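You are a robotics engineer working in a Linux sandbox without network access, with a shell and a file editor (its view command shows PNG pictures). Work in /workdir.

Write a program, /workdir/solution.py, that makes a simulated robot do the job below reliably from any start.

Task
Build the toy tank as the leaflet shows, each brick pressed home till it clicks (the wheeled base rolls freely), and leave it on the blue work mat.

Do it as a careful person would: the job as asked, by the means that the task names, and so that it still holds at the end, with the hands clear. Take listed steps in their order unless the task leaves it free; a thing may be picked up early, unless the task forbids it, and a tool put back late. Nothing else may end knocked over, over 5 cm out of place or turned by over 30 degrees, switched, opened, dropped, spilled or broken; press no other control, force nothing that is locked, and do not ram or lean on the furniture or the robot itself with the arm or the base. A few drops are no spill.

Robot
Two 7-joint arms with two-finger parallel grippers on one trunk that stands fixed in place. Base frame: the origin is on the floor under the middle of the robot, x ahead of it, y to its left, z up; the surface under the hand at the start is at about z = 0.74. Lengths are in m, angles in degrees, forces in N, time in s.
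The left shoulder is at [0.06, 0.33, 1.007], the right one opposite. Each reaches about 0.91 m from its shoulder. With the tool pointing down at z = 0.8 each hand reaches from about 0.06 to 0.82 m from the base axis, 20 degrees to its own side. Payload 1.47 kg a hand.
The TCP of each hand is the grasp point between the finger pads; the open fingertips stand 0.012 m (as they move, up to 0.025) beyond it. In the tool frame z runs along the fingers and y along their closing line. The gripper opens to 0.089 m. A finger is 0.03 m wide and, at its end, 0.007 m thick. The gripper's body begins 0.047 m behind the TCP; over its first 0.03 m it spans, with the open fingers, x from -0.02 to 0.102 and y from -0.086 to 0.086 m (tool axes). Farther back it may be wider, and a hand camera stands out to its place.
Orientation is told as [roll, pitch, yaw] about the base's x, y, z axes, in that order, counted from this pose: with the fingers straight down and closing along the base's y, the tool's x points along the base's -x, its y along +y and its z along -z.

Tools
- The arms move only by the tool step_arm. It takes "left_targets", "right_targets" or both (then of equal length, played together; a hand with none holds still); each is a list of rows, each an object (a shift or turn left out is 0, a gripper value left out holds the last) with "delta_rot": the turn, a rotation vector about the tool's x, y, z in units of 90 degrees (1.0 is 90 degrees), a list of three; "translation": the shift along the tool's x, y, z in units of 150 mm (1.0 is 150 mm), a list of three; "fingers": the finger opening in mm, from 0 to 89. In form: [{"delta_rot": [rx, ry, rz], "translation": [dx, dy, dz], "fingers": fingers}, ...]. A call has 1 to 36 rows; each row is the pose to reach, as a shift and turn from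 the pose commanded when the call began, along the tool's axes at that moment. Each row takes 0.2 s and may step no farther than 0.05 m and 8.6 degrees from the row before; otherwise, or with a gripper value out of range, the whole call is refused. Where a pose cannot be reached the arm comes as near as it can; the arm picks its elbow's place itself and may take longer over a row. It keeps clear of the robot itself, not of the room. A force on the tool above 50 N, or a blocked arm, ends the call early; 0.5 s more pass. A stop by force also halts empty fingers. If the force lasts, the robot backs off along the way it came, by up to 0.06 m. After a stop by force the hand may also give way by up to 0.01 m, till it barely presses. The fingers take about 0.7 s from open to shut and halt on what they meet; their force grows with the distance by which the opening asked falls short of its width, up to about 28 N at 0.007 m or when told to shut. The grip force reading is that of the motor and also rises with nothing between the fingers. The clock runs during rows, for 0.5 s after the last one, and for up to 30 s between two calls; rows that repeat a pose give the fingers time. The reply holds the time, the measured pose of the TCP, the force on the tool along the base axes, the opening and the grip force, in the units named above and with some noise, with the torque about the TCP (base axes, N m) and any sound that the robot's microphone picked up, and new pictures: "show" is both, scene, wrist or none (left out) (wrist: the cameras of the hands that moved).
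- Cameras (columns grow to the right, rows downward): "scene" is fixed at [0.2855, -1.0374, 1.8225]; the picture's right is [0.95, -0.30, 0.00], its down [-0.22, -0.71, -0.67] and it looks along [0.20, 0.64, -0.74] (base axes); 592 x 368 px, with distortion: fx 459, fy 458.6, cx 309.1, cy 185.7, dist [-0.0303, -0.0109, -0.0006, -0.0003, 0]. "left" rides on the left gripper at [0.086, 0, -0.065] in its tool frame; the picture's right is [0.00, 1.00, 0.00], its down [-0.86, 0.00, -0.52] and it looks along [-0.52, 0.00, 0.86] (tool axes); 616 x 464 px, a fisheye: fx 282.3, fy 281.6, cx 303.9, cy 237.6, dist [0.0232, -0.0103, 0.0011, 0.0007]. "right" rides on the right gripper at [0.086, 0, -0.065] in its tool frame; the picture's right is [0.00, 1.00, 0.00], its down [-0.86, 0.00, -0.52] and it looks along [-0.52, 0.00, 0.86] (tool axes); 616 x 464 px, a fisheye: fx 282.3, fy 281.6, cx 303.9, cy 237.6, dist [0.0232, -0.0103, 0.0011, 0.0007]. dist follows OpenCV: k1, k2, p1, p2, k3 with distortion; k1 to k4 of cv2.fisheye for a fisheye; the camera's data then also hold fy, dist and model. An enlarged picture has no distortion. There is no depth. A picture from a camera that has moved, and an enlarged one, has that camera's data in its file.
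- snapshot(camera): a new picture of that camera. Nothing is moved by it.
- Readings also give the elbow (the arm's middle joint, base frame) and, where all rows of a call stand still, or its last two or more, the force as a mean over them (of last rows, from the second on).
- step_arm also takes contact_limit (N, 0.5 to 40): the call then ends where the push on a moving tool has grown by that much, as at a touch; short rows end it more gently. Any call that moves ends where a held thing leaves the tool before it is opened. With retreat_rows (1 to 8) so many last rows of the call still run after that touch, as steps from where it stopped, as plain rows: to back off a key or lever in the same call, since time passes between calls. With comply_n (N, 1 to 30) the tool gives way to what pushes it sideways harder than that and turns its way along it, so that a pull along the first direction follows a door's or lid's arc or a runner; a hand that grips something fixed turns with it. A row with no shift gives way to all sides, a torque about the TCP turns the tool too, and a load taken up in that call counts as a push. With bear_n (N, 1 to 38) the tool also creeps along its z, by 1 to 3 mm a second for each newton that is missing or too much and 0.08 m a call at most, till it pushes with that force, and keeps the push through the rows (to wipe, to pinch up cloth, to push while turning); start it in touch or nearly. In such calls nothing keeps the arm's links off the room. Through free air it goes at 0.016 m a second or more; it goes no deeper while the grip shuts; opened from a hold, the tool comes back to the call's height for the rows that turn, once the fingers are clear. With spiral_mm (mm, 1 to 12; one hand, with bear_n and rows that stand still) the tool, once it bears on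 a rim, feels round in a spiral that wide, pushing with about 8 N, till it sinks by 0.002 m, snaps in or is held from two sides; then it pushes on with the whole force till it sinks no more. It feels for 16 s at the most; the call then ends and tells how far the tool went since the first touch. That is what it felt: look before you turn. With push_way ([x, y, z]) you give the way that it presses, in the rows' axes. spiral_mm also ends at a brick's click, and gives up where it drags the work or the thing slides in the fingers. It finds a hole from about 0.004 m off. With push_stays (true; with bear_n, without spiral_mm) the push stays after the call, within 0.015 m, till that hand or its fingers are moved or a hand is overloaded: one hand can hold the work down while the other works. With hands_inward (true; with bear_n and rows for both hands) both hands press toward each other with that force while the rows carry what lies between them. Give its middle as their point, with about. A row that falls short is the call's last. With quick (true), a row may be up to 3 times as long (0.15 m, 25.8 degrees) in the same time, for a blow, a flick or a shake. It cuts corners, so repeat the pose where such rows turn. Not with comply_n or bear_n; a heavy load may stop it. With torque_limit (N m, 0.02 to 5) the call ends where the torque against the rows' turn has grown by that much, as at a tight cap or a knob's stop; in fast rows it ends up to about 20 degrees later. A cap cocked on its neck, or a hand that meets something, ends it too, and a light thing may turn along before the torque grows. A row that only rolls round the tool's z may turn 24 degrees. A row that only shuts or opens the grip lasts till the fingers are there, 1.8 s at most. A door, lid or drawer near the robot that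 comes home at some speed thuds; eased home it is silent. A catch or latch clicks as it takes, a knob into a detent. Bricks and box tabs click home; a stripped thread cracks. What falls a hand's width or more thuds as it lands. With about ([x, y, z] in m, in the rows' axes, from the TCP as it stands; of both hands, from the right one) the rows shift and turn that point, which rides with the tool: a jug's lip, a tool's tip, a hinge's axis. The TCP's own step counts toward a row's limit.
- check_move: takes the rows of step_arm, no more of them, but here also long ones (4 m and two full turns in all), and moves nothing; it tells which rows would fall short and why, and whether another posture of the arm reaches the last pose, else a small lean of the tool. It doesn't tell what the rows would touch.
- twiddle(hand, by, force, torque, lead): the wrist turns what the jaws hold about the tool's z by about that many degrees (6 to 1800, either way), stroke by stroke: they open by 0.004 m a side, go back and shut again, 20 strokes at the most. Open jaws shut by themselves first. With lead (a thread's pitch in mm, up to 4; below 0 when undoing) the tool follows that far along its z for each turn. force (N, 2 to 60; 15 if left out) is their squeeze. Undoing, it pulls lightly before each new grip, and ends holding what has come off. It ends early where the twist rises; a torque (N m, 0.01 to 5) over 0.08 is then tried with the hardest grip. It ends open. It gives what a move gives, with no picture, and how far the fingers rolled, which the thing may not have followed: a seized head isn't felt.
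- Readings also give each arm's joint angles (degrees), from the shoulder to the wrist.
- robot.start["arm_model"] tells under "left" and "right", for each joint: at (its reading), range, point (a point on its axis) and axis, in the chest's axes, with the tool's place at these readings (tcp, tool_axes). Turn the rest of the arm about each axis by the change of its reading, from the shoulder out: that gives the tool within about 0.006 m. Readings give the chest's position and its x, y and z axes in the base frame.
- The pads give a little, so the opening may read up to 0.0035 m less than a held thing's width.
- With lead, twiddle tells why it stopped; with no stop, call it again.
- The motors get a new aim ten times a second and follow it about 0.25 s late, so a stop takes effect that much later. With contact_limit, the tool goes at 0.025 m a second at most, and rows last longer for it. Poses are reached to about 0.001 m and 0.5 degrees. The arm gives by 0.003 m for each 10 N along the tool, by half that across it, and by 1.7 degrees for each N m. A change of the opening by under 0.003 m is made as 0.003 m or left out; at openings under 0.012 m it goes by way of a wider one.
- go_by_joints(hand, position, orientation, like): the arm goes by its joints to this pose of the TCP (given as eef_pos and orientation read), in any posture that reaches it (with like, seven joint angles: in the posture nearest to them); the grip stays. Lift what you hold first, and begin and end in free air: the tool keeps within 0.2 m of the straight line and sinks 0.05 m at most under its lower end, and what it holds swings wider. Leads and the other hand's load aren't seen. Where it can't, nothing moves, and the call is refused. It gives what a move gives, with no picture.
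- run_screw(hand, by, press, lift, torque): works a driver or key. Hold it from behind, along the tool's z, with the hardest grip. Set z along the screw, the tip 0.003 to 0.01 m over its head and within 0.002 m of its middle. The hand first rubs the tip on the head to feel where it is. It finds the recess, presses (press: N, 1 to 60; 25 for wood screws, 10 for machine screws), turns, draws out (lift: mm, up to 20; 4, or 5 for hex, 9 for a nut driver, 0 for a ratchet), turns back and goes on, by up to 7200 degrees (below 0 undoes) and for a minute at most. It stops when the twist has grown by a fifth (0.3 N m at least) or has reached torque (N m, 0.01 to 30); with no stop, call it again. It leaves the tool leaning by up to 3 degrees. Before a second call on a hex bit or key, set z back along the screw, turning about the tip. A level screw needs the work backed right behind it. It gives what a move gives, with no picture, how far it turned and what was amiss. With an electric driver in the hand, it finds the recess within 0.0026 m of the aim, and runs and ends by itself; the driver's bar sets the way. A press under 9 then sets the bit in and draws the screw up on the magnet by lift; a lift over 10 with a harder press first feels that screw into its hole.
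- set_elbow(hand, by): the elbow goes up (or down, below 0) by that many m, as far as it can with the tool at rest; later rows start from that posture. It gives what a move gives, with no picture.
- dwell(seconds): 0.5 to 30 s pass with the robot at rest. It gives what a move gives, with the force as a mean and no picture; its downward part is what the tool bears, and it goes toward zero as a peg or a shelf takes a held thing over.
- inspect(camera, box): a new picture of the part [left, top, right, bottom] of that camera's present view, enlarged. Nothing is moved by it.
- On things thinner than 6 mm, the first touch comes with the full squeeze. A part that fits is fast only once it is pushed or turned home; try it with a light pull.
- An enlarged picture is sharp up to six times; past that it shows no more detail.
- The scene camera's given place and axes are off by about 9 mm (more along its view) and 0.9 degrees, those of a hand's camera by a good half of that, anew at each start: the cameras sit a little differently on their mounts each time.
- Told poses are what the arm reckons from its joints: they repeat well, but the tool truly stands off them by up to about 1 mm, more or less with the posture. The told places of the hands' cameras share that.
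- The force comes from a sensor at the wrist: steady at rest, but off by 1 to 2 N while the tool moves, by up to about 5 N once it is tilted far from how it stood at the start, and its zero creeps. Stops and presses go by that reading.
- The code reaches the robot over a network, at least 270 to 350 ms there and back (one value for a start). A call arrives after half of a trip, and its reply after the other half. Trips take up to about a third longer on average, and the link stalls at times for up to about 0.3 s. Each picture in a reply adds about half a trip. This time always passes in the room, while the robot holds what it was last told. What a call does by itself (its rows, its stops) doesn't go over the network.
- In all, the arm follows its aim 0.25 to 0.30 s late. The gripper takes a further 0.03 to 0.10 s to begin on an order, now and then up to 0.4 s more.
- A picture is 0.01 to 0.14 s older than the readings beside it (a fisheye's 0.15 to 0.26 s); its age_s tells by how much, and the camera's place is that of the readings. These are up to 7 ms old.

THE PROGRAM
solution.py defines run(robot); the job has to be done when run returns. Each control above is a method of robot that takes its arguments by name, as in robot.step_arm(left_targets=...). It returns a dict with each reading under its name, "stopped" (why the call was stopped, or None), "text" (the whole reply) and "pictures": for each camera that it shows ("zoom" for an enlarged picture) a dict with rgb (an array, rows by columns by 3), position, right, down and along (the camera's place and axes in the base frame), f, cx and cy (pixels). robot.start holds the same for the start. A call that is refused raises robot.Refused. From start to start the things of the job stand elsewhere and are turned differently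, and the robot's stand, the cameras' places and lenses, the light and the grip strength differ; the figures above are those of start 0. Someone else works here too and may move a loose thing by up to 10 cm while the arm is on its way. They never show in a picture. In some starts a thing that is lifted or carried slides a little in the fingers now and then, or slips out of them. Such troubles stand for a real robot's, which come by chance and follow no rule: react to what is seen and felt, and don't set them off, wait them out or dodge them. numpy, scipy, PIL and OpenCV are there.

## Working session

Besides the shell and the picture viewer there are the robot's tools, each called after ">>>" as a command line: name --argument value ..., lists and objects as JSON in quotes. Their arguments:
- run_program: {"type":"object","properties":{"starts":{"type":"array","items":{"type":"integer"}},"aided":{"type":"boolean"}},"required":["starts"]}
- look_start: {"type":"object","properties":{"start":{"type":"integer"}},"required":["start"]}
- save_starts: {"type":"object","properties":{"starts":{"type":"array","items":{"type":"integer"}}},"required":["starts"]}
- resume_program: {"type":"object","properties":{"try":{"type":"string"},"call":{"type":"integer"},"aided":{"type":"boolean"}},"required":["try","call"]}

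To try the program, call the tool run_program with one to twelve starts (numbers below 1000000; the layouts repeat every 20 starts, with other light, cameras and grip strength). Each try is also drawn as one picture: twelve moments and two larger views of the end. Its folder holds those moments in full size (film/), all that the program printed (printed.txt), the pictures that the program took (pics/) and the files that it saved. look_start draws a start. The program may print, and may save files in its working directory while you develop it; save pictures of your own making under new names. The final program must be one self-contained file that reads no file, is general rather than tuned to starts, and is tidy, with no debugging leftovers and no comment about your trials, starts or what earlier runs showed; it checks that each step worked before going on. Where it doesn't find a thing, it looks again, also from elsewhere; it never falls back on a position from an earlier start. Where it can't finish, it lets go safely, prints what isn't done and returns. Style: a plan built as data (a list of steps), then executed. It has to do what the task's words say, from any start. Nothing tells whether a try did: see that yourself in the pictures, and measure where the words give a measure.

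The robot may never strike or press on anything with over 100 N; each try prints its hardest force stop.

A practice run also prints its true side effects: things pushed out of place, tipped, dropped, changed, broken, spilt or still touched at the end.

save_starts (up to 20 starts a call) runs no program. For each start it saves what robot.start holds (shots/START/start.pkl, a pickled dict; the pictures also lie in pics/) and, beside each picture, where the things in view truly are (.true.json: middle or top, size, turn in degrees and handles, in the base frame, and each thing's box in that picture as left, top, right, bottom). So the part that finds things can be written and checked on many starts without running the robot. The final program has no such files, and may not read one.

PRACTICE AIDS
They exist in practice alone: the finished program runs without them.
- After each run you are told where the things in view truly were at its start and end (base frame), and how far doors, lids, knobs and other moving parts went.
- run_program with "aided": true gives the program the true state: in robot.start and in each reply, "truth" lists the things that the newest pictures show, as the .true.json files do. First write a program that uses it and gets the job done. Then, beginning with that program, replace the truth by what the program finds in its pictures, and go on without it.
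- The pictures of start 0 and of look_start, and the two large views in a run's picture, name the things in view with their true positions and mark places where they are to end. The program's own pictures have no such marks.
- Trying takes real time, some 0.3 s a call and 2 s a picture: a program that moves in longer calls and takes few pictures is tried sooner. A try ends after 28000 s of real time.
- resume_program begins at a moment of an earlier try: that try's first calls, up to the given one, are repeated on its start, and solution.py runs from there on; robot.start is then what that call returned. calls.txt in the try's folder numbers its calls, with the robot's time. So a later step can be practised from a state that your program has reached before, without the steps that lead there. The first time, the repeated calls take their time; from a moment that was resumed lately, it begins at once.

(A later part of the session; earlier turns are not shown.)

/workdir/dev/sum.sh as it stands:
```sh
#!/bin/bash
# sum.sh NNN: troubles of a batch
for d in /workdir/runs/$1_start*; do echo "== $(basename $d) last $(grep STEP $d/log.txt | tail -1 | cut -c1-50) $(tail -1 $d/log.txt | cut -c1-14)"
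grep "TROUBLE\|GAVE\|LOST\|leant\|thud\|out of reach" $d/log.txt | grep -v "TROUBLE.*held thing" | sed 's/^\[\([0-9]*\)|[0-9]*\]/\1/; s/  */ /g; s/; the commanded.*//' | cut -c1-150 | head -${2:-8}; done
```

>>> run_program --starts '[26,27,28,29,30,32,33,34,35,36,37,38]'

```text
start 26: the program ran to its end; ended at 2926 s after 1359 calls; force stops 2, the hardest at 50 N; side effects: none; picture: runs/034_start26/film.png
truly, at the start (base frame, m): blue work mat top [0.55, 0.0, 0.742], turned -90.0 degrees; dark grey wheeled base middle [0.619, -0.326, 0.758], turned -12.0 degrees; black two-by-six building plate middle [0.646, 0.464, 0.745], turned 162.0 degrees; black two-by-six building plate middle [0.497, 0.239, 0.745], turned 91.0 degrees; black two-by-six building plate middle [0.344, -0.182, 0.745], turned -74.0 degrees; green two-by-six brick middle [0.541, 0.383, 0.752], turned -77.0 degrees; green two-by-six brick middle [0.396, 0.212, 0.752], turned -165.0 degrees; yellow round brick middle [0.382, 0.443, 0.752], turned -113.0 degrees; yellow round brick middle [0.605, -0.447, 0.752], turned 105.0 degrees; green two-by-four sloped brick middle [0.409, 0.332, 0.752], turned 180.0 degrees; beige two-by-four building plate middle [0.378, -0.341, 0.745], turned 159.0 degrees; grey round brick middle [0.381, 0.028, 0.752], turned 51.0 degrees; light green two-by-four sloped brick middle [0.548, -0.219, 0.752], turned 57.0 degrees; light green two-by-four brick middle [0.49, 0.541, 0.752], turned -7.0 degrees; brown round brick middle [0.627, -0.208, 0.752], turned -76.0 degrees; dark grey one-by-eight brick middle [0.435, -0.223, 0.752], turned 116.0 degrees
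truly, at the end (base frame, m): blue work mat top [0.55, 0.0, 0.742], turned -90.0 degrees; dark grey wheeled base middle [0.361, -0.348, 0.776], turned -51.0 degrees; black two-by-six building plate middle [0.646, 0.464, 0.745], turned 162.0 degrees; black two-by-six building plate middle [0.635, -0.356, 0.745], turned 111.0 degrees; black two-by-six building plate middle [0.364, -0.352, 0.758], turned 39.0 degrees; green two-by-six brick middle [0.541, 0.383, 0.752], turned -77.0 degrees; green two-by-six brick middle [0.396, 0.212, 0.752], turned -165.0 degrees; yellow round brick middle [0.382, 0.443, 0.752], turned -113.0 degrees; yellow round brick middle [0.605, -0.447, 0.752], turned 105.0 degrees; green two-by-four sloped brick middle [0.409, 0.332, 0.752], turned 180.0 degrees; grey round brick middle [0.381, 0.028, 0.752], turned 51.0 degrees; light green two-by-four sloped brick middle [0.548, -0.219, 0.752], turned 57.0 degrees; light green two-by-four brick middle [0.49, 0.541, 0.752], turned -7.0 degrees; brown round brick middle [0.628, -0.204, 0.752], turned -80.0 degrees; dark grey one-by-eight brick middle [0.433, -0.307, 0.752], turned 56.0 degrees; light green one-by-three brick middle [0.341, 0.405, 0.752], turned 74.0 degrees
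TROUBLE no tank was found

start 27: the program ran to its end; ended at 1395 s after 750 calls; force stops 0; side effects: none; picture: runs/034_start27/film.png
truly, at the start (base frame, m): blue work mat top [0.6, -0.1, 0.742], turned -90.0 degrees; dark grey wheeled base middle [0.615, -0.509, 0.758], turned -5.0 degrees; black two-by-six building plate middle [0.53, 0.483, 0.745], turned -16.0 degrees; black two-by-six building plate middle [0.637, 0.124, 0.745], turned -87.0 degrees; black two-by-six building plate middle [0.529, -0.37, 0.745], turned 159.0 degrees; green two-by-six brick middle [0.609, 0.275, 0.752], turned -85.0 degrees; green two-by-six brick middle [0.694, 0.265, 0.752], turned -105.0 degrees; yellow round brick middle [0.487, 0.09, 0.752], turned 170.0 degrees; yellow round brick middle [0.588, -0.591, 0.752], turned -78.0 degrees; green two-by-four sloped brick middle [0.55, 0.322, 0.752], turned -13.0 degrees; beige two-by-four building plate middle [0.751, -0.368, 0.745], turned -100.0 degrees; grey round brick middle [0.46, 0.242, 0.752], turned -110.0 degrees; light green two-by-four sloped brick middle [0.415, -0.307, 0.752], turned 39.0 degrees; light green two-by-four brick middle [0.564, 0.119, 0.752], turned -31.0 degrees; brown round brick middle [0.488, -0.468, 0.752], turned -108.0 degrees; dark grey one-by-eight brick middle [0.437, -0.029, 0.752], turned 76.0 degrees
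truly, at the end (base frame, m): dark grey wheeled base middle [0.568, -0.126, 0.76], turned 111.0 degrees; black two-by-six building plate middle [0.551, -0.082, 0.779], turned 21.0 degrees; black two-by-six building plate middle [0.569, -0.126, 0.779], turned 21.0 degrees; black two-by-six building plate middle [0.586, -0.171, 0.779], turned -159.0 degrees; green two-by-six brick middle [0.533, -0.123, 0.792], turned -69.0 degrees; green two-by-six brick middle [0.593, -0.1, 0.792], turned -69.0 degrees; yellow round brick middle [0.626, -0.164, 0.792], turned 145.0 degrees; yellow round brick middle [0.551, -0.193, 0.792], turned -27.0 degrees; green two-by-four sloped brick middle [0.586, -0.171, 0.792], turned -69.0 degrees; beige two-by-four building plate middle [0.551, -0.082, 0.805], turned -159.0 degrees; grey round brick middle [0.575, -0.167, 0.811], turned -149.0 degrees; light green two-by-four sloped brick middle [0.574, -0.141, 0.811], turned -69.0 degrees; light green two-by-four brick middle [0.563, -0.111, 0.811], turned 21.0 degrees; brown round brick middle [0.551, -0.082, 0.818], turned 21.0 degrees; dark grey one-by-eight brick middle [0.573, -0.159, 0.831], turned 111.0 degrees; light green one-by-three brick middle [0.573, -0.116, 0.831], turned 111.0 degrees

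start 28: the program ran to its end; ended at 1350 s after 705 calls; force stops 0; side effects: none; picture: runs/034_start28/film.png
truly, at the start (base frame, m): blue work mat top [0.5, -0.1, 0.742], turned -90.0 degrees; dark grey wheeled base middle [0.652, -0.411, 0.758], turned -26.0 degrees; black two-by-six building plate middle [0.617, 0.111, 0.745], turned 67.0 degrees; black two-by-six building plate middle [0.37, 0.051, 0.745], turned -118.0 degrees; black two-by-six building plate middle [0.332, -0.233, 0.745], turned -145.0 degrees; green two-by-six brick middle [0.452, 0.184, 0.752], turned -8.0 degrees; green two-by-six brick middle [0.5, 0.104, 0.752], turned -19.0 degrees; yellow round brick middle [0.287, 0.136, 0.752], turned -134.0 degrees; yellow round brick middle [0.453, -0.419, 0.752], turned -137.0 degrees; green two-by-four sloped brick middle [0.32, -0.093, 0.752], turned -110.0 degrees; beige two-by-four building plate middle [0.531, -0.535, 0.745], turned -128.0 degrees; grey round brick middle [0.477, 0.311, 0.752], turned -32.0 degrees; light green two-by-four sloped brick middle [0.512, -0.309, 0.752], turned 111.0 degrees; light green two-by-four brick middle [0.388, 0.398, 0.752], turned -110.0 degrees; brown round brick middle [0.4, -0.333, 0.752], turned 124.0 degrees; dark grey one-by-eight brick middle [0.373, -0.535, 0.752], turned -102.0 degrees
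truly, at the end (base frame, m): dark grey wheeled base middle [0.481, -0.131, 0.76], turned -66.0 degrees; black two-by-six building plate middle [0.5, -0.175, 0.779], turned 24.0 degrees; black two-by-six building plate middle [0.461, -0.088, 0.779], turned -156.0 degrees; black two-by-six building plate middle [0.481, -0.131, 0.779], turned -156.0 degrees; green two-by-six brick middle [0.503, -0.104, 0.792], turned 114.0 degrees; green two-by-six brick middle [0.445, -0.13, 0.792], turned 114.0 degrees; yellow round brick middle [0.54, -0.166, 0.792], turned -170.0 degrees; yellow round brick middle [0.467, -0.199, 0.792], turned -83.0 degrees; green two-by-four sloped brick middle [0.5, -0.175, 0.792], turned -66.0 degrees; beige two-by-four building plate middle [0.461, -0.088, 0.805], turned -156.0 degrees; grey round brick middle [0.49, -0.171, 0.811], turned -52.0 degrees; light green two-by-four sloped brick middle [0.487, -0.146, 0.811], turned -66.0 degrees; light green two-by-four brick middle [0.474, -0.117, 0.811], turned 24.0 degrees; brown round brick middle [0.461, -0.088, 0.818], turned -156.0 degrees; dark grey one-by-eight brick middle [0.487, -0.164, 0.831], turned 114.0 degrees; light green one-by-three brick middle [0.485, -0.121, 0.831], turned -66.0 degrees

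start 29: the program ran to its end; ended at 1629 s after 851 calls; force stops 0; side effects: none; picture: runs/034_start29/film.png
truly, at the start (base frame, m): blue work mat top [0.6, -0.05, 0.742], turned -90.0 degrees; dark grey wheeled base middle [0.654, -0.375, 0.758], turned 160.0 degrees; black two-by-six building plate middle [0.616, 0.202, 0.745], turned -4.0 degrees; black two-by-six building plate middle [0.429, 0.089, 0.745], turned -11.0 degrees; black two-by-six building plate middle [0.603, -0.236, 0.745], turned 115.0 degrees; green two-by-six brick middle [0.687, 0.127, 0.752], turned 36.0 degrees; green two-by-six brick middle [0.654, 0.271, 0.752], turned -164.0 degrees; yellow round brick middle [0.438, -0.245, 0.752], turned 162.0 degrees; yellow round brick middle [0.719, -0.245, 0.752], turned -118.0 degrees; green two-by-four sloped brick middle [0.546, 0.406, 0.752], turned -19.0 degrees; beige two-by-four building plate middle [0.468, -0.412, 0.745], turned -13.0 degrees; grey round brick middle [0.47, -0.097, 0.752], turned 10.0 degrees; light green two-by-four sloped brick middle [0.416, -0.038, 0.752], turned -63.0 degrees; light green two-by-four brick middle [0.466, 0.371, 0.752], turned 112.0 degrees; brown round brick middle [0.423, -0.101, 0.752], turned 15.0 degrees; dark grey one-by-eight brick middle [0.483, -0.282, 0.752], turned -95.0 degrees
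truly, at the end (base frame, m): blue work mat top [0.6, -0.05, 0.742], turned -90.0 degrees; dark grey wheeled base middle [0.58, -0.028, 0.76], turned 121.0 degrees; black two-by-six building plate middle [0.605, -0.069, 0.779], turned 31.0 degrees; black two-by-six building plate middle [0.555, 0.013, 0.779], turned 31.0 degrees; black two-by-six building plate middle [0.58, -0.028, 0.779], turned -149.0 degrees; green two-by-six brick middle [0.544, -0.031, 0.792], turned 121.0 degrees; green two-by-six brick middle [0.599, 0.002, 0.792], turned -59.0 degrees; yellow round brick middle [0.575, -0.097, 0.792], turned 178.0 degrees; yellow round brick middle [0.643, -0.056, 0.792], turned 32.0 degrees; green two-by-four sloped brick middle [0.605, -0.069, 0.792], turned -59.0 degrees; beige two-by-four building plate middle [0.555, 0.013, 0.805], turned 31.0 degrees; grey round brick middle [0.594, -0.067, 0.811], turned -124.0 degrees; light green two-by-four sloped brick middle [0.588, -0.042, 0.811], turned -59.0 degrees; light green two-by-four brick middle [0.571, -0.015, 0.811], turned -149.0 degrees; brown round brick middle [0.555, 0.013, 0.818], turned -59.0 degrees; dark grey one-by-eight brick middle [0.59, -0.06, 0.831], turned -59.0 degrees

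start 30: the program ran to its end; ended at 1430 s after 718 calls; force stops 0; side effects: none; picture: runs/034_start30/film.png
truly, at the start (base frame, m): blue work mat top [0.5, -0.1, 0.742], turned -90.0 degrees; dark grey wheeled base middle [0.593, -0.413, 0.758], turned -7.0 degrees; black two-by-six building plate middle [0.383, 0.347, 0.745], turned 156.0 degrees; black two-by-six building plate middle [0.344, -0.02, 0.745], turned -64.0 degrees; black two-by-six building plate middle [0.3, -0.38, 0.745], turned -87.0 degrees; green two-by-six brick middle [0.614, 0.091, 0.752], turned 98.0 degrees; green two-by-six brick middle [0.521, 0.085, 0.752], turned 62.0 degrees; yellow round brick middle [0.466, 0.263, 0.752], turned -146.0 degrees; yellow round brick middle [0.462, -0.312, 0.752], turned 7.0 degrees; green two-by-four sloped brick middle [0.426, 0.183, 0.752], turned 144.0 degrees; beige two-by-four building plate middle [0.447, -0.523, 0.745], turned 94.0 degrees; grey round brick middle [0.322, 0.165, 0.752], turned 5.0 degrees; light green two-by-four sloped brick middle [0.526, -0.262, 0.752], turned -76.0 degrees; light green two-by-four brick middle [0.63, 0.251, 0.752], turned 128.0 degrees; brown round brick middle [0.399, -0.296, 0.752], turned -32.0 degrees; dark grey one-by-eight brick middle [0.398, -0.587, 0.752], turned -84.0 degrees
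truly, at the end (base frame, m): dark grey wheeled base middle [0.478, -0.107, 0.76], turned 117.0 degrees; black two-by-six building plate middle [0.5, -0.15, 0.779], turned 27.0 degrees; black two-by-six building plate middle [0.455, -0.064, 0.779], turned -153.0 degrees; black two-by-six building plate middle [0.478, -0.107, 0.779], turned 27.0 degrees; green two-by-six brick middle [0.499, -0.078, 0.792], turned 117.0 degrees; green two-by-six brick middle [0.442, -0.107, 0.792], turned 117.0 degrees; yellow round brick middle [0.539, -0.138, 0.792], turned -165.0 degrees; yellow round brick middle [0.468, -0.175, 0.792], turned 35.0 degrees; green two-by-four sloped brick middle [0.5, -0.15, 0.792], turned -63.0 degrees; beige two-by-four building plate middle [0.456, -0.064, 0.805], turned -153.0 degrees; grey round brick middle [0.489, -0.146, 0.811], turned -28.0 degrees; light green two-by-four sloped brick middle [0.485, -0.121, 0.811], turned -63.0 degrees; light green two-by-four brick middle [0.47, -0.093, 0.811], turned -153.0 degrees; brown round brick middle [0.456, -0.064, 0.818], turned 117.0 degrees; dark grey one-by-eight brick middle [0.485, -0.139, 0.831], turned 117.0 degrees; light green one-by-three brick middle [0.481, -0.096, 0.831], turned -63.0 degrees

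start 32: the program ran to its end; ended at 1945 s after 1027 calls; force stops 0; side effects: none; picture: runs/034_start32/film.png
truly, at the start (base frame, m): blue work mat top [0.65, -0.1, 0.742], turned -90.0 degrees; dark grey wheeled base middle [0.769, -0.469, 0.758], turned -42.0 degrees; black two-by-six building plate middle [0.726, 0.189, 0.745], turned -3.0 degrees; black two-by-six building plate middle [0.61, 0.046, 0.747], turned 10.0 degrees; black two-by-six building plate middle [0.505, -0.31, 0.745], turned -7.0 degrees; green two-by-six brick middle [0.847, 0.259, 0.752], turned -118.0 degrees; green two-by-six brick middle [0.613, 0.232, 0.752], turned -126.0 degrees; yellow round brick middle [0.611, 0.138, 0.752], turned 78.0 degrees; yellow round brick middle [0.445, -0.185, 0.752], turned -45.0 degrees; green two-by-four sloped brick middle [0.506, 0.196, 0.752], turned -58.0 degrees; beige two-by-four building plate middle [0.623, -0.352, 0.745], turned 24.0 degrees; grey round brick middle [0.689, 0.111, 0.752], turned 133.0 degrees; light green two-by-four sloped brick middle [0.448, -0.08, 0.752], turned 155.0 degrees; light green two-by-four brick middle [0.591, 0.36, 0.752], turned 26.0 degrees; brown round brick middle [0.505, -0.217, 0.752], turned 83.0 degrees; dark grey one-by-eight brick middle [0.584, -0.517, 0.752], turned 54.0 degrees
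truly, at the end (base frame, m): dark grey wheeled base middle [0.609, -0.141, 0.76], turned -65.0 degrees; black two-by-six building plate middle [0.629, -0.185, 0.779], turned -155.0 degrees; black two-by-six building plate middle [0.589, -0.098, 0.779], turned -155.0 degrees; black two-by-six building plate middle [0.609, -0.141, 0.779], turned 25.0 degrees; green two-by-six brick middle [0.631, -0.113, 0.792], turned 115.0 degrees; green two-by-six brick middle [0.573, -0.14, 0.792], turned -65.0 degrees; yellow round brick middle [0.669, -0.175, 0.792], turned 73.0 degrees; yellow round brick middle [0.596, -0.209, 0.792], turned 10.0 degrees; green two-by-four sloped brick middle [0.629, -0.185, 0.792], turned -65.0 degrees; beige two-by-four building plate middle [0.589, -0.098, 0.805], turned 25.0 degrees; grey round brick middle [0.618, -0.181, 0.811], turned 83.0 degrees; light green two-by-four sloped brick middle [0.616, -0.156, 0.811], turned -65.0 degrees; light green two-by-four brick middle [0.602, -0.127, 0.811], turned 25.0 degrees; brown round brick middle [0.589, -0.098, 0.818], turned 25.0 degrees; dark grey one-by-eight brick middle [0.615, -0.174, 0.831], turned 115.0 degrees; light green one-by-three brick middle [0.613, -0.131, 0.831], turned 115.0 degrees

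start 33: the program ran to its end; ended at 1413 s after 747 calls; force stops 0; side effects: none; picture: runs/034_start33/film.png
truly, at the start (base frame, m): blue work mat top [0.55, -0.15, 0.742], turned -90.0 degrees; dark grey wheeled base middle [0.597, -0.446, 0.758], turned -46.0 degrees; black two-by-six building plate middle [0.371, 0.051, 0.745], turned -123.0 degrees; black two-by-six building plate middle [0.358, -0.157, 0.745], turned 93.0 degrees; black two-by-six building plate middle [0.42, -0.3, 0.746], turned 6.0 degrees; green two-by-six brick middle [0.664, 0.249, 0.752], turned 102.0 degrees; green two-by-six brick middle [0.481, 0.117, 0.752], turned 82.0 degrees; yellow round brick middle [0.535, 0.029, 0.752], turned -28.0 degrees; yellow round brick middle [0.419, -0.579, 0.752], turned -152.0 degrees; green two-by-four sloped brick middle [0.419, 0.316, 0.752], turned 150.0 degrees; beige two-by-four building plate middle [0.47, -0.578, 0.745], turned 83.0 degrees; grey round brick middle [0.386, -0.075, 0.752], turned 100.0 degrees; light green two-by-four sloped brick middle [0.65, -0.3, 0.753], turned 0.0 degrees; light green two-by-four brick middle [0.385, 0.147, 0.752], turned 158.0 degrees; brown round brick middle [0.326, -0.277, 0.752], turned -44.0 degrees; dark grey one-by-eight brick middle [0.381, -0.431, 0.752], turned -5.0 degrees
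truly, at the end (base frame, m): dark grey wheeled base middle [0.532, -0.145, 0.76], turned -69.0 degrees; black two-by-six building plate middle [0.549, -0.19, 0.779], turned -159.0 degrees; black two-by-six building plate middle [0.532, -0.145, 0.779], turned 21.0 degrees; black two-by-six building plate middle [0.515, -0.1, 0.779], turned 21.0 degrees; green two-by-six brick middle [0.556, -0.119, 0.792], turned 111.0 degrees; green two-by-six brick middle [0.496, -0.142, 0.792], turned 111.0 degrees; yellow round brick middle [0.589, -0.184, 0.792], turned -37.0 degrees; yellow round brick middle [0.514, -0.212, 0.792], turned -101.0 degrees; green two-by-four sloped brick middle [0.549, -0.19, 0.792], turned -69.0 degrees; beige two-by-four building plate middle [0.515, -0.1, 0.805], turned -159.0 degrees; grey round brick middle [0.538, -0.186, 0.811], turned 75.0 degrees; light green two-by-four sloped brick middle [0.537, -0.16, 0.811], turned -69.0 degrees; light green two-by-four brick middle [0.526, -0.13, 0.811], turned -159.0 degrees; brown round brick middle [0.515, -0.1, 0.818], turned 111.0 degrees; dark grey one-by-eight brick middle [0.536, -0.178, 0.831], turned 111.0 degrees; light green one-by-three brick middle [0.536, -0.135, 0.831], turned 111.0 degrees

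start 34: the program ran to its end; ended at 1607 s after 852 calls; force stops 0; side effects: none; picture: runs/034_start34/film.png
truly, at the start (base frame, m): blue work mat top [0.55, -0.15, 0.742], turned -90.0 degrees; dark grey wheeled base middle [0.608, -0.422, 0.758], turned -177.0 degrees; black two-by-six building plate middle [0.617, 0.084, 0.745], turned 89.0 degrees; black two-by-six building plate middle [0.383, 0.043, 0.745], turned -83.0 degrees; black two-by-six building plate middle [0.383, -0.511, 0.745], turned 24.0 degrees; green two-by-six brick middle [0.512, 0.37, 0.752], turned -50.0 degrees; green two-by-six brick middle [0.383, 0.325, 0.752], turned 6.0 degrees; yellow round brick middle [0.429, 0.273, 0.752], turned 70.0 degrees; yellow round brick middle [0.357, -0.292, 0.752], turned -171.0 degrees; green two-by-four sloped brick middle [0.559, 0.224, 0.752], turned -57.0 degrees; beige two-by-four building plate middle [0.549, -0.32, 0.745], turned 42.0 degrees; grey round brick middle [0.347, 0.243, 0.752], turned 156.0 degrees; light green two-by-four sloped brick middle [0.395, -0.077, 0.752], turned 13.0 degrees; light green two-by-four brick middle [0.721, 0.197, 0.752], turned -64.0 degrees; brown round brick middle [0.566, -0.515, 0.752], turned 129.0 degrees; dark grey one-by-eight brick middle [0.465, -0.309, 0.753], turned 73.0 degrees
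truly, at the end (base frame, m): blue work mat top [0.55, -0.15, 0.742], turned -90.0 degrees; dark grey wheeled base middle [0.552, -0.126, 0.76], turned -69.0 degrees; black two-by-six building plate middle [0.535, -0.081, 0.779], turned 22.0 degrees; black two-by-six building plate middle [0.57, -0.17, 0.779], turned -159.0 degrees; black two-by-six building plate middle [0.552, -0.126, 0.779], turned 21.0 degrees; green two-by-six brick middle [0.528, -0.152, 0.792], turned -69.0 degrees; green two-by-six brick middle [0.588, -0.129, 0.792], turned -69.0 degrees; yellow round brick middle [0.494, -0.088, 0.792], turned 31.0 degrees; yellow round brick middle [0.569, -0.059, 0.792], turned -149.0 degrees; green two-by-four sloped brick middle [0.535, -0.081, 0.792], turned 112.0 degrees; beige two-by-four building plate middle [0.57, -0.17, 0.805], turned 21.0 degrees; grey round brick middle [0.545, -0.086, 0.811], turned 118.0 degrees; light green two-by-four sloped brick middle [0.546, -0.111, 0.811], turned 111.0 degrees; light green two-by-four brick middle [0.558, -0.141, 0.811], turned -159.0 degrees; brown round brick middle [0.57, -0.17, 0.818], turned 111.0 degrees; dark grey one-by-eight brick middle [0.548, -0.093, 0.831], turned -69.0 degrees

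start 35: the program ran to its end; ended at 1230 s after 634 calls; force stops 0; side effects: show tank on the floor; show tank is still touched; picture: runs/034_start35/film.png
truly, at the start (base frame, m): blue work mat top [0.6, -0.05, 0.742], turned -90.0 degrees; dark grey wheeled base middle [0.668, -0.402, 0.758], turned 129.0 degrees; black two-by-six building plate middle [0.666, 0.136, 0.745], turned 159.0 degrees; black two-by-six building plate middle [0.423, -0.084, 0.745], turned 66.0 degrees; black two-by-six building plate middle [0.481, -0.329, 0.745], turned -90.0 degrees; green two-by-six brick middle [0.439, 0.423, 0.752], turned -74.0 degrees; green two-by-six brick middle [0.551, 0.218, 0.752], turned 45.0 degrees; yellow round brick middle [0.437, 0.042, 0.752], turned -123.0 degrees; yellow round brick middle [0.385, -0.3, 0.752], turned 145.0 degrees; green two-by-four sloped brick middle [0.623, 0.357, 0.752], turned 5.0 degrees; beige two-by-four building plate middle [0.55, -0.486, 0.745], turned -109.0 degrees; grey round brick middle [0.391, 0.136, 0.752], turned 159.0 degrees; light green two-by-four sloped brick middle [0.598, -0.262, 0.752], turned 104.0 degrees; light green two-by-four brick middle [0.452, 0.321, 0.752], turned -99.0 degrees; brown round brick middle [0.477, -0.463, 0.752], turned 22.0 degrees; dark grey one-by-eight brick middle [0.425, -0.313, 0.752], turned 92.0 degrees
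truly, at the end (base frame, m): blue work mat top [0.6, -0.05, 0.742], turned -90.0 degrees; dark grey wheeled base middle [0.526, -0.275, 0.952], turned 0.0 degrees; black two-by-six building plate middle [0.666, 0.136, 0.745], turned 159.0 degrees; black two-by-six building plate middle [0.526, -0.275, 0.979], turned 90.0 degrees; black two-by-six building plate middle [0.526, -0.275, 0.972], turned 90.0 degrees; green two-by-six brick middle [0.439, 0.423, 0.752], turned -74.0 degrees; green two-by-six brick middle [0.558, 0.226, 0.752], turned 42.0 degrees; yellow round brick middle [0.428, -0.459, 0.752], turned -90.0 degrees; yellow round brick middle [0.424, -0.523, 0.752], turned -58.0 degrees; green two-by-four sloped brick middle [0.623, 0.357, 0.752], turned 5.0 degrees; beige two-by-four building plate middle [0.55, -0.486, 0.745], turned -109.0 degrees; grey round brick middle [0.55, 0.114, 0.012], turned 131.0 degrees; light green two-by-four sloped brick middle [0.637, -0.392, 0.752], turned 86.0 degrees; light green two-by-four brick middle [0.452, 0.321, 0.752], turned -99.0 degrees; brown round brick middle [0.478, -0.5, 0.752], turned 19.0 degrees; dark grey one-by-eight brick middle [0.439, -0.566, 0.752], turned 75.0 degrees
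TROUBLE the tank is not where it was

start 36: the program ran to its end; ended at 1775 s after 933 calls; force stops 0; side effects: none; picture: runs/034_start36/film.png
truly, at the start (base frame, m): blue work mat top [0.6, -0.1, 0.742], turned -90.0 degrees; dark grey wheeled base middle [0.651, -0.408, 0.758], turned 25.0 degrees; black two-by-six building plate middle [0.57, 0.38, 0.745], turned -111.0 degrees; black two-by-six building plate middle [0.808, 0.155, 0.745], turned 173.0 degrees; black two-by-six building plate middle [0.658, -0.265, 0.747], turned 80.0 degrees; green two-by-six brick middle [0.594, 0.191, 0.752], turned -91.0 degrees; green two-by-six brick middle [0.5, 0.159, 0.752], turned -171.0 degrees; yellow round brick middle [0.409, 0.046, 0.752], turned -76.0 degrees; yellow round brick middle [0.487, -0.302, 0.752], turned 30.0 degrees; green two-by-four sloped brick middle [0.517, 0.082, 0.752], turned -99.0 degrees; beige two-by-four building plate middle [0.455, -0.582, 0.745], turned 169.0 degrees; grey round brick middle [0.433, 0.005, 0.752], turned 35.0 degrees; light green two-by-four sloped brick middle [0.423, -0.278, 0.752], turned 30.0 degrees; light green two-by-four brick middle [0.438, 0.243, 0.752], turned 81.0 degrees; brown round brick middle [0.614, -0.545, 0.752], turned 174.0 degrees; dark grey one-by-eight brick middle [0.513, -0.476, 0.752], turned -89.0 degrees
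truly, at the end (base frame, m): blue work mat top [0.6, -0.1, 0.742], turned -90.0 degrees; dark grey wheeled base middle [0.583, -0.079, 0.76], turned 118.0 degrees; black two-by-six building plate middle [0.561, -0.037, 0.779], turned -152.0 degrees; black two-by-six building plate middle [0.606, -0.121, 0.779], turned -152.0 degrees; black two-by-six building plate middle [0.583, -0.079, 0.779], turned 28.0 degrees; green two-by-six brick middle [0.604, -0.05, 0.792], turned -62.0 degrees; green two-by-six brick middle [0.548, -0.08, 0.792], turned -62.0 degrees; yellow round brick middle [0.645, -0.11, 0.792], turned -93.0 degrees; yellow round brick middle [0.575, -0.147, 0.792], turned 58.0 degrees; green two-by-four sloped brick middle [0.606, -0.121, 0.792], turned -62.0 degrees; beige two-by-four building plate middle [0.561, -0.037, 0.805], turned -152.0 degrees; grey round brick middle [0.595, -0.118, 0.811], turned 17.0 degrees; light green two-by-four sloped brick middle [0.591, -0.093, 0.811], turned -62.0 degrees; light green two-by-four brick middle [0.576, -0.065, 0.811], turned -152.0 degrees; brown round brick middle [0.561, -0.037, 0.818], turned -62.0 degrees; dark grey one-by-eight brick middle [0.592, -0.111, 0.83], turned 118.0 degrees

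start 37: the program ran to its end; ended at 1428 s after 722 calls; force stops 0; side effects: none; picture: runs/034_start37/film.png
truly, at the start (base frame, m): blue work mat top [0.55, -0.1, 0.742], turned -90.0 degrees; dark grey wheeled base middle [0.571, -0.479, 0.758], turned -87.0 degrees; black two-by-six building plate middle [0.422, 0.058, 0.747], turned 130.0 degrees; black two-by-six building plate middle [0.55, 0.061, 0.745], turned -5.0 degrees; black two-by-six building plate middle [0.396, -0.272, 0.745], turned -166.0 degrees; green two-by-six brick middle [0.718, 0.172, 0.752], turned 43.0 degrees; green two-by-six brick middle [0.519, 0.354, 0.752], turned 160.0 degrees; yellow round brick middle [0.35, -0.093, 0.752], turned -116.0 degrees; yellow round brick middle [0.399, -0.113, 0.752], turned 118.0 degrees; green two-by-four sloped brick middle [0.38, 0.168, 0.752], turned -136.0 degrees; beige two-by-four building plate middle [0.504, -0.295, 0.745], turned 55.0 degrees; grey round brick middle [0.613, 0.173, 0.752], turned -168.0 degrees; light green two-by-four sloped brick middle [0.393, -0.531, 0.752], turned -77.0 degrees; light green two-by-four brick middle [0.44, 0.274, 0.752], turned -148.0 degrees; brown round brick middle [0.407, -0.465, 0.752], turned -46.0 degrees; dark grey one-by-eight brick middle [0.465, -0.42, 0.752], turned 88.0 degrees
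truly, at the end (base frame, m): dark grey wheeled base middle [0.529, -0.111, 0.76], turned -65.0 degrees; black two-by-six building plate middle [0.508, -0.068, 0.779], turned 25.0 degrees; black two-by-six building plate middle [0.549, -0.155, 0.779], turned 25.0 degrees; black two-by-six building plate middle [0.529, -0.111, 0.779], turned -155.0 degrees; green two-by-six brick middle [0.551, -0.083, 0.792], turned 115.0 degrees; green two-by-six brick middle [0.493, -0.11, 0.792], turned -65.0 degrees; yellow round brick middle [0.516, -0.179, 0.792], turned -135.0 degrees; yellow round brick middle [0.589, -0.145, 0.792], turned -7.0 degrees; green two-by-four sloped brick middle [0.549, -0.155, 0.792], turned -65.0 degrees; beige two-by-four building plate middle [0.509, -0.068, 0.805], turned 25.0 degrees; grey round brick middle [0.539, -0.151, 0.811], turned 172.0 degrees; light green two-by-four sloped brick middle [0.536, -0.126, 0.811], turned -65.0 degrees; light green two-by-four brick middle [0.522, -0.097, 0.811], turned -155.0 degrees; brown round brick middle [0.509, -0.068, 0.818], turned 115.0 degrees; dark grey one-by-eight brick middle [0.535, -0.143, 0.831], turned -65.0 degrees; light green one-by-three brick middle [0.533, -0.1, 0.831], turned 115.0 degrees

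start 38: the program ran to its end; ended at 1381 s after 755 calls; force stops 0; side effects: none; picture: runs/034_start38/film.png
truly, at the start (base frame, m): blue work mat top [0.5, -0.1, 0.742], turned -90.0 degrees; dark grey wheeled base middle [0.615, -0.508, 0.758], turned 112.0 degrees; black two-by-six building plate middle [0.459, 0.104, 0.745], turned -66.0 degrees; black two-by-six building plate middle [0.439, 0.231, 0.745], turned -177.0 degrees; black two-by-six building plate middle [0.417, -0.442, 0.745], turned 73.0 degrees; green two-by-six brick middle [0.366, 0.349, 0.752], turned -151.0 degrees; green two-by-six brick middle [0.564, 0.085, 0.752], turned -25.0 degrees; yellow round brick middle [0.351, 0.151, 0.752], turned -48.0 degrees; yellow round brick middle [0.434, -0.348, 0.752], turned -81.0 degrees; green two-by-four sloped brick middle [0.333, 0.242, 0.752], turned 3.0 degrees; beige two-by-four building plate middle [0.334, -0.502, 0.745], turned -107.0 degrees; grey round brick middle [0.279, -0.044, 0.752], turned 112.0 degrees; light green two-by-four sloped brick middle [0.542, -0.292, 0.752], turned 170.0 degrees; light green two-by-four brick middle [0.624, 0.281, 0.752], turned 136.0 degrees; brown round brick middle [0.492, -0.412, 0.752], turned -115.0 degrees; dark grey one-by-eight brick middle [0.357, -0.163, 0.753], turned 46.0 degrees
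truly, at the end (base frame, m): dark grey wheeled base middle [0.477, -0.122, 0.76], turned 115.0 degrees; black two-by-six building plate middle [0.457, -0.078, 0.779], turned -155.0 degrees; black two-by-six building plate middle [0.498, -0.165, 0.779], turned -155.0 degrees; black two-by-six building plate middle [0.477, -0.122, 0.779], turned -155.0 degrees; green two-by-six brick middle [0.5, -0.093, 0.792], turned -65.0 degrees; green two-by-six brick middle [0.442, -0.121, 0.792], turned -65.0 degrees; yellow round brick middle [0.537, -0.155, 0.792], turned -83.0 degrees; yellow round brick middle [0.465, -0.189, 0.792], turned -56.0 degrees; green two-by-four sloped brick middle [0.498, -0.165, 0.792], turned -65.0 degrees; beige two-by-four building plate middle [0.457, -0.078, 0.805], turned 25.0 degrees; grey round brick middle [0.487, -0.161, 0.811], turned 92.0 degrees; light green two-by-four sloped brick middle [0.484, -0.136, 0.811], turned -65.0 degrees; light green two-by-four brick middle [0.471, -0.107, 0.811], turned -155.0 degrees; brown round brick middle [0.457, -0.078, 0.818], turned 25.0 degrees; dark grey one-by-eight brick middle [0.484, -0.154, 0.831], turned -65.0 degrees; light green one-by-three brick middle [0.481, -0.111, 0.831], turned 115.0 degrees
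```

```bash
cd /workdir && wc -l src/*.py dev/*.py && dev/sum.sh 034
```

```text
   257 src/10_geometry.py
   105 src/20_plan.py
   260 src/30_vision.py
    74 src/35_identify.py
   315 src/40_arm.py
   137 src/50_table.py
   147 src/60_setup.py
   211 src/70_handling.py
   272 src/80_build.py
    52 dev/arm.py
    35 dev/base.py
    14 dev/build.py
    21 dev/cmp.py
    27 dev/colours.py
    55 dev/debug.py
     4 dev/ed.py
    11 dev/fk.py
   195 dev/geo.py
    12 dev/mont.py
    13 dev/off.py
    32 dev/plan_sim.py
    10 dev/raw.py
    37 dev/t_bear.py
    17 dev/t_elbow.py
    12 dev/t_first.py
    25 dev/t_go.py
    14 dev/t_spiral.py
    15 dev/t_survey.py
    16 dev/t_vern.py
    20 dev/tries.py
  2415 total
== 034_start26 last [2371|3405] STEP 1 black 2x6 plate [2925|4125] GA
262 TROUBLE the right hand was stopped: stopped in row 3 (right hand): the force on the tool passed its limit at 50 N (the readings are from after the
354 TROUBLE the tank is not where it was
365 TROUBLE while freeing the right hand fell short
370 TROUBLE while freeing the right hand was stopped: stopped in row 6 (right hand): the force on the tool passed its limit at 50 N (the readings are 
375 TROUBLE while freeing the right hand fell short
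432 reply right heard: thud
721 reply right heard: thud | stopped in row 4 (right hand): the held thing left the tool
721 LOST black 2x6 plate [ 487.9 -306.1 930.8] after 394.40 [ 86.9 -236.4 163.7] to tank 280.92
== 034_start27 last [1338|1480] STEP 18 beige round plate [1395|1541]   
210 TROUBLE the black 2x6 plate was not gripped
436 TROUBLE the right hand fell short
514 TROUBLE the right hand fell short
== 034_start28 last [1302|1421] STEP 18 beige round plate [1350|1475]   
== 034_start29 last [1569|1730] STEP 18 beige round plate [1629|1779]   
373 TROUBLE the right hand fell short
489 TROUBLE the right hand fell short
1182 TROUBLE the right hand fell short
== 034_start30 last [1328|1509] STEP 18 beige round plate [1429|1614]   
415 LOST black 2x6 plate [335.3 -34.5 797.4] after 1.40 [-0.5 0.3 29.8] to tank 168.01
== 034_start32 last [1891|2014] STEP 18 beige round plate [1944|2062]   
519 TROUBLE the black 2x6 plate did not find its studs
596 TROUBLE the right hand fell short
710 TROUBLE the right hand fell short
1480 TROUBLE the right hand fell short
== 034_start33 last [1335|1551] STEP 18 beige round plate [1413|1666]   
== 034_start34 last [1551|1756] STEP 18 beige round plate [1599|1802]   
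423 TROUBLE the right hand fell short
1033 TROUBLE no beige 2x4 plate was found
== 034_start35 last [1166|1908] STEP 0 black 2x6 plate [1223|1983] GA
302 TROUBLE the tank is not where it was
311 TROUBLE while freeing the right hand fell short
318 TROUBLE while freeing the right hand fell short
324 TROUBLE while freeing the right hand fell short
910 TROUBLE no tank was found
924 TROUBLE while freeing the right hand fell short
931 TROUBLE while freeing the right hand fell short
938 TROUBLE while freeing the right hand fell short
== 034_start36 last [1764|1988] STEP 18 beige round plate [1766|1992]   
408 TROUBLE the right hand fell short
522 TROUBLE the right hand fell short
1086 TROUBLE the right hand fell short
1171 TROUBLE the right hand fell short
1727 TROUBLE the right hand fell short
1762 TROUBLE the right hand fell short
== 034_start37 last [1380|1504] STEP 18 beige round plate [1427|1583]   
388 TROUBLE the right hand fell short
482 TROUBLE the right hand fell short
1135 TROUBLE the black round brick is not where it was
== 034_start38 last [1266|1485] STEP 18 beige round plate [1376|1603]   
```

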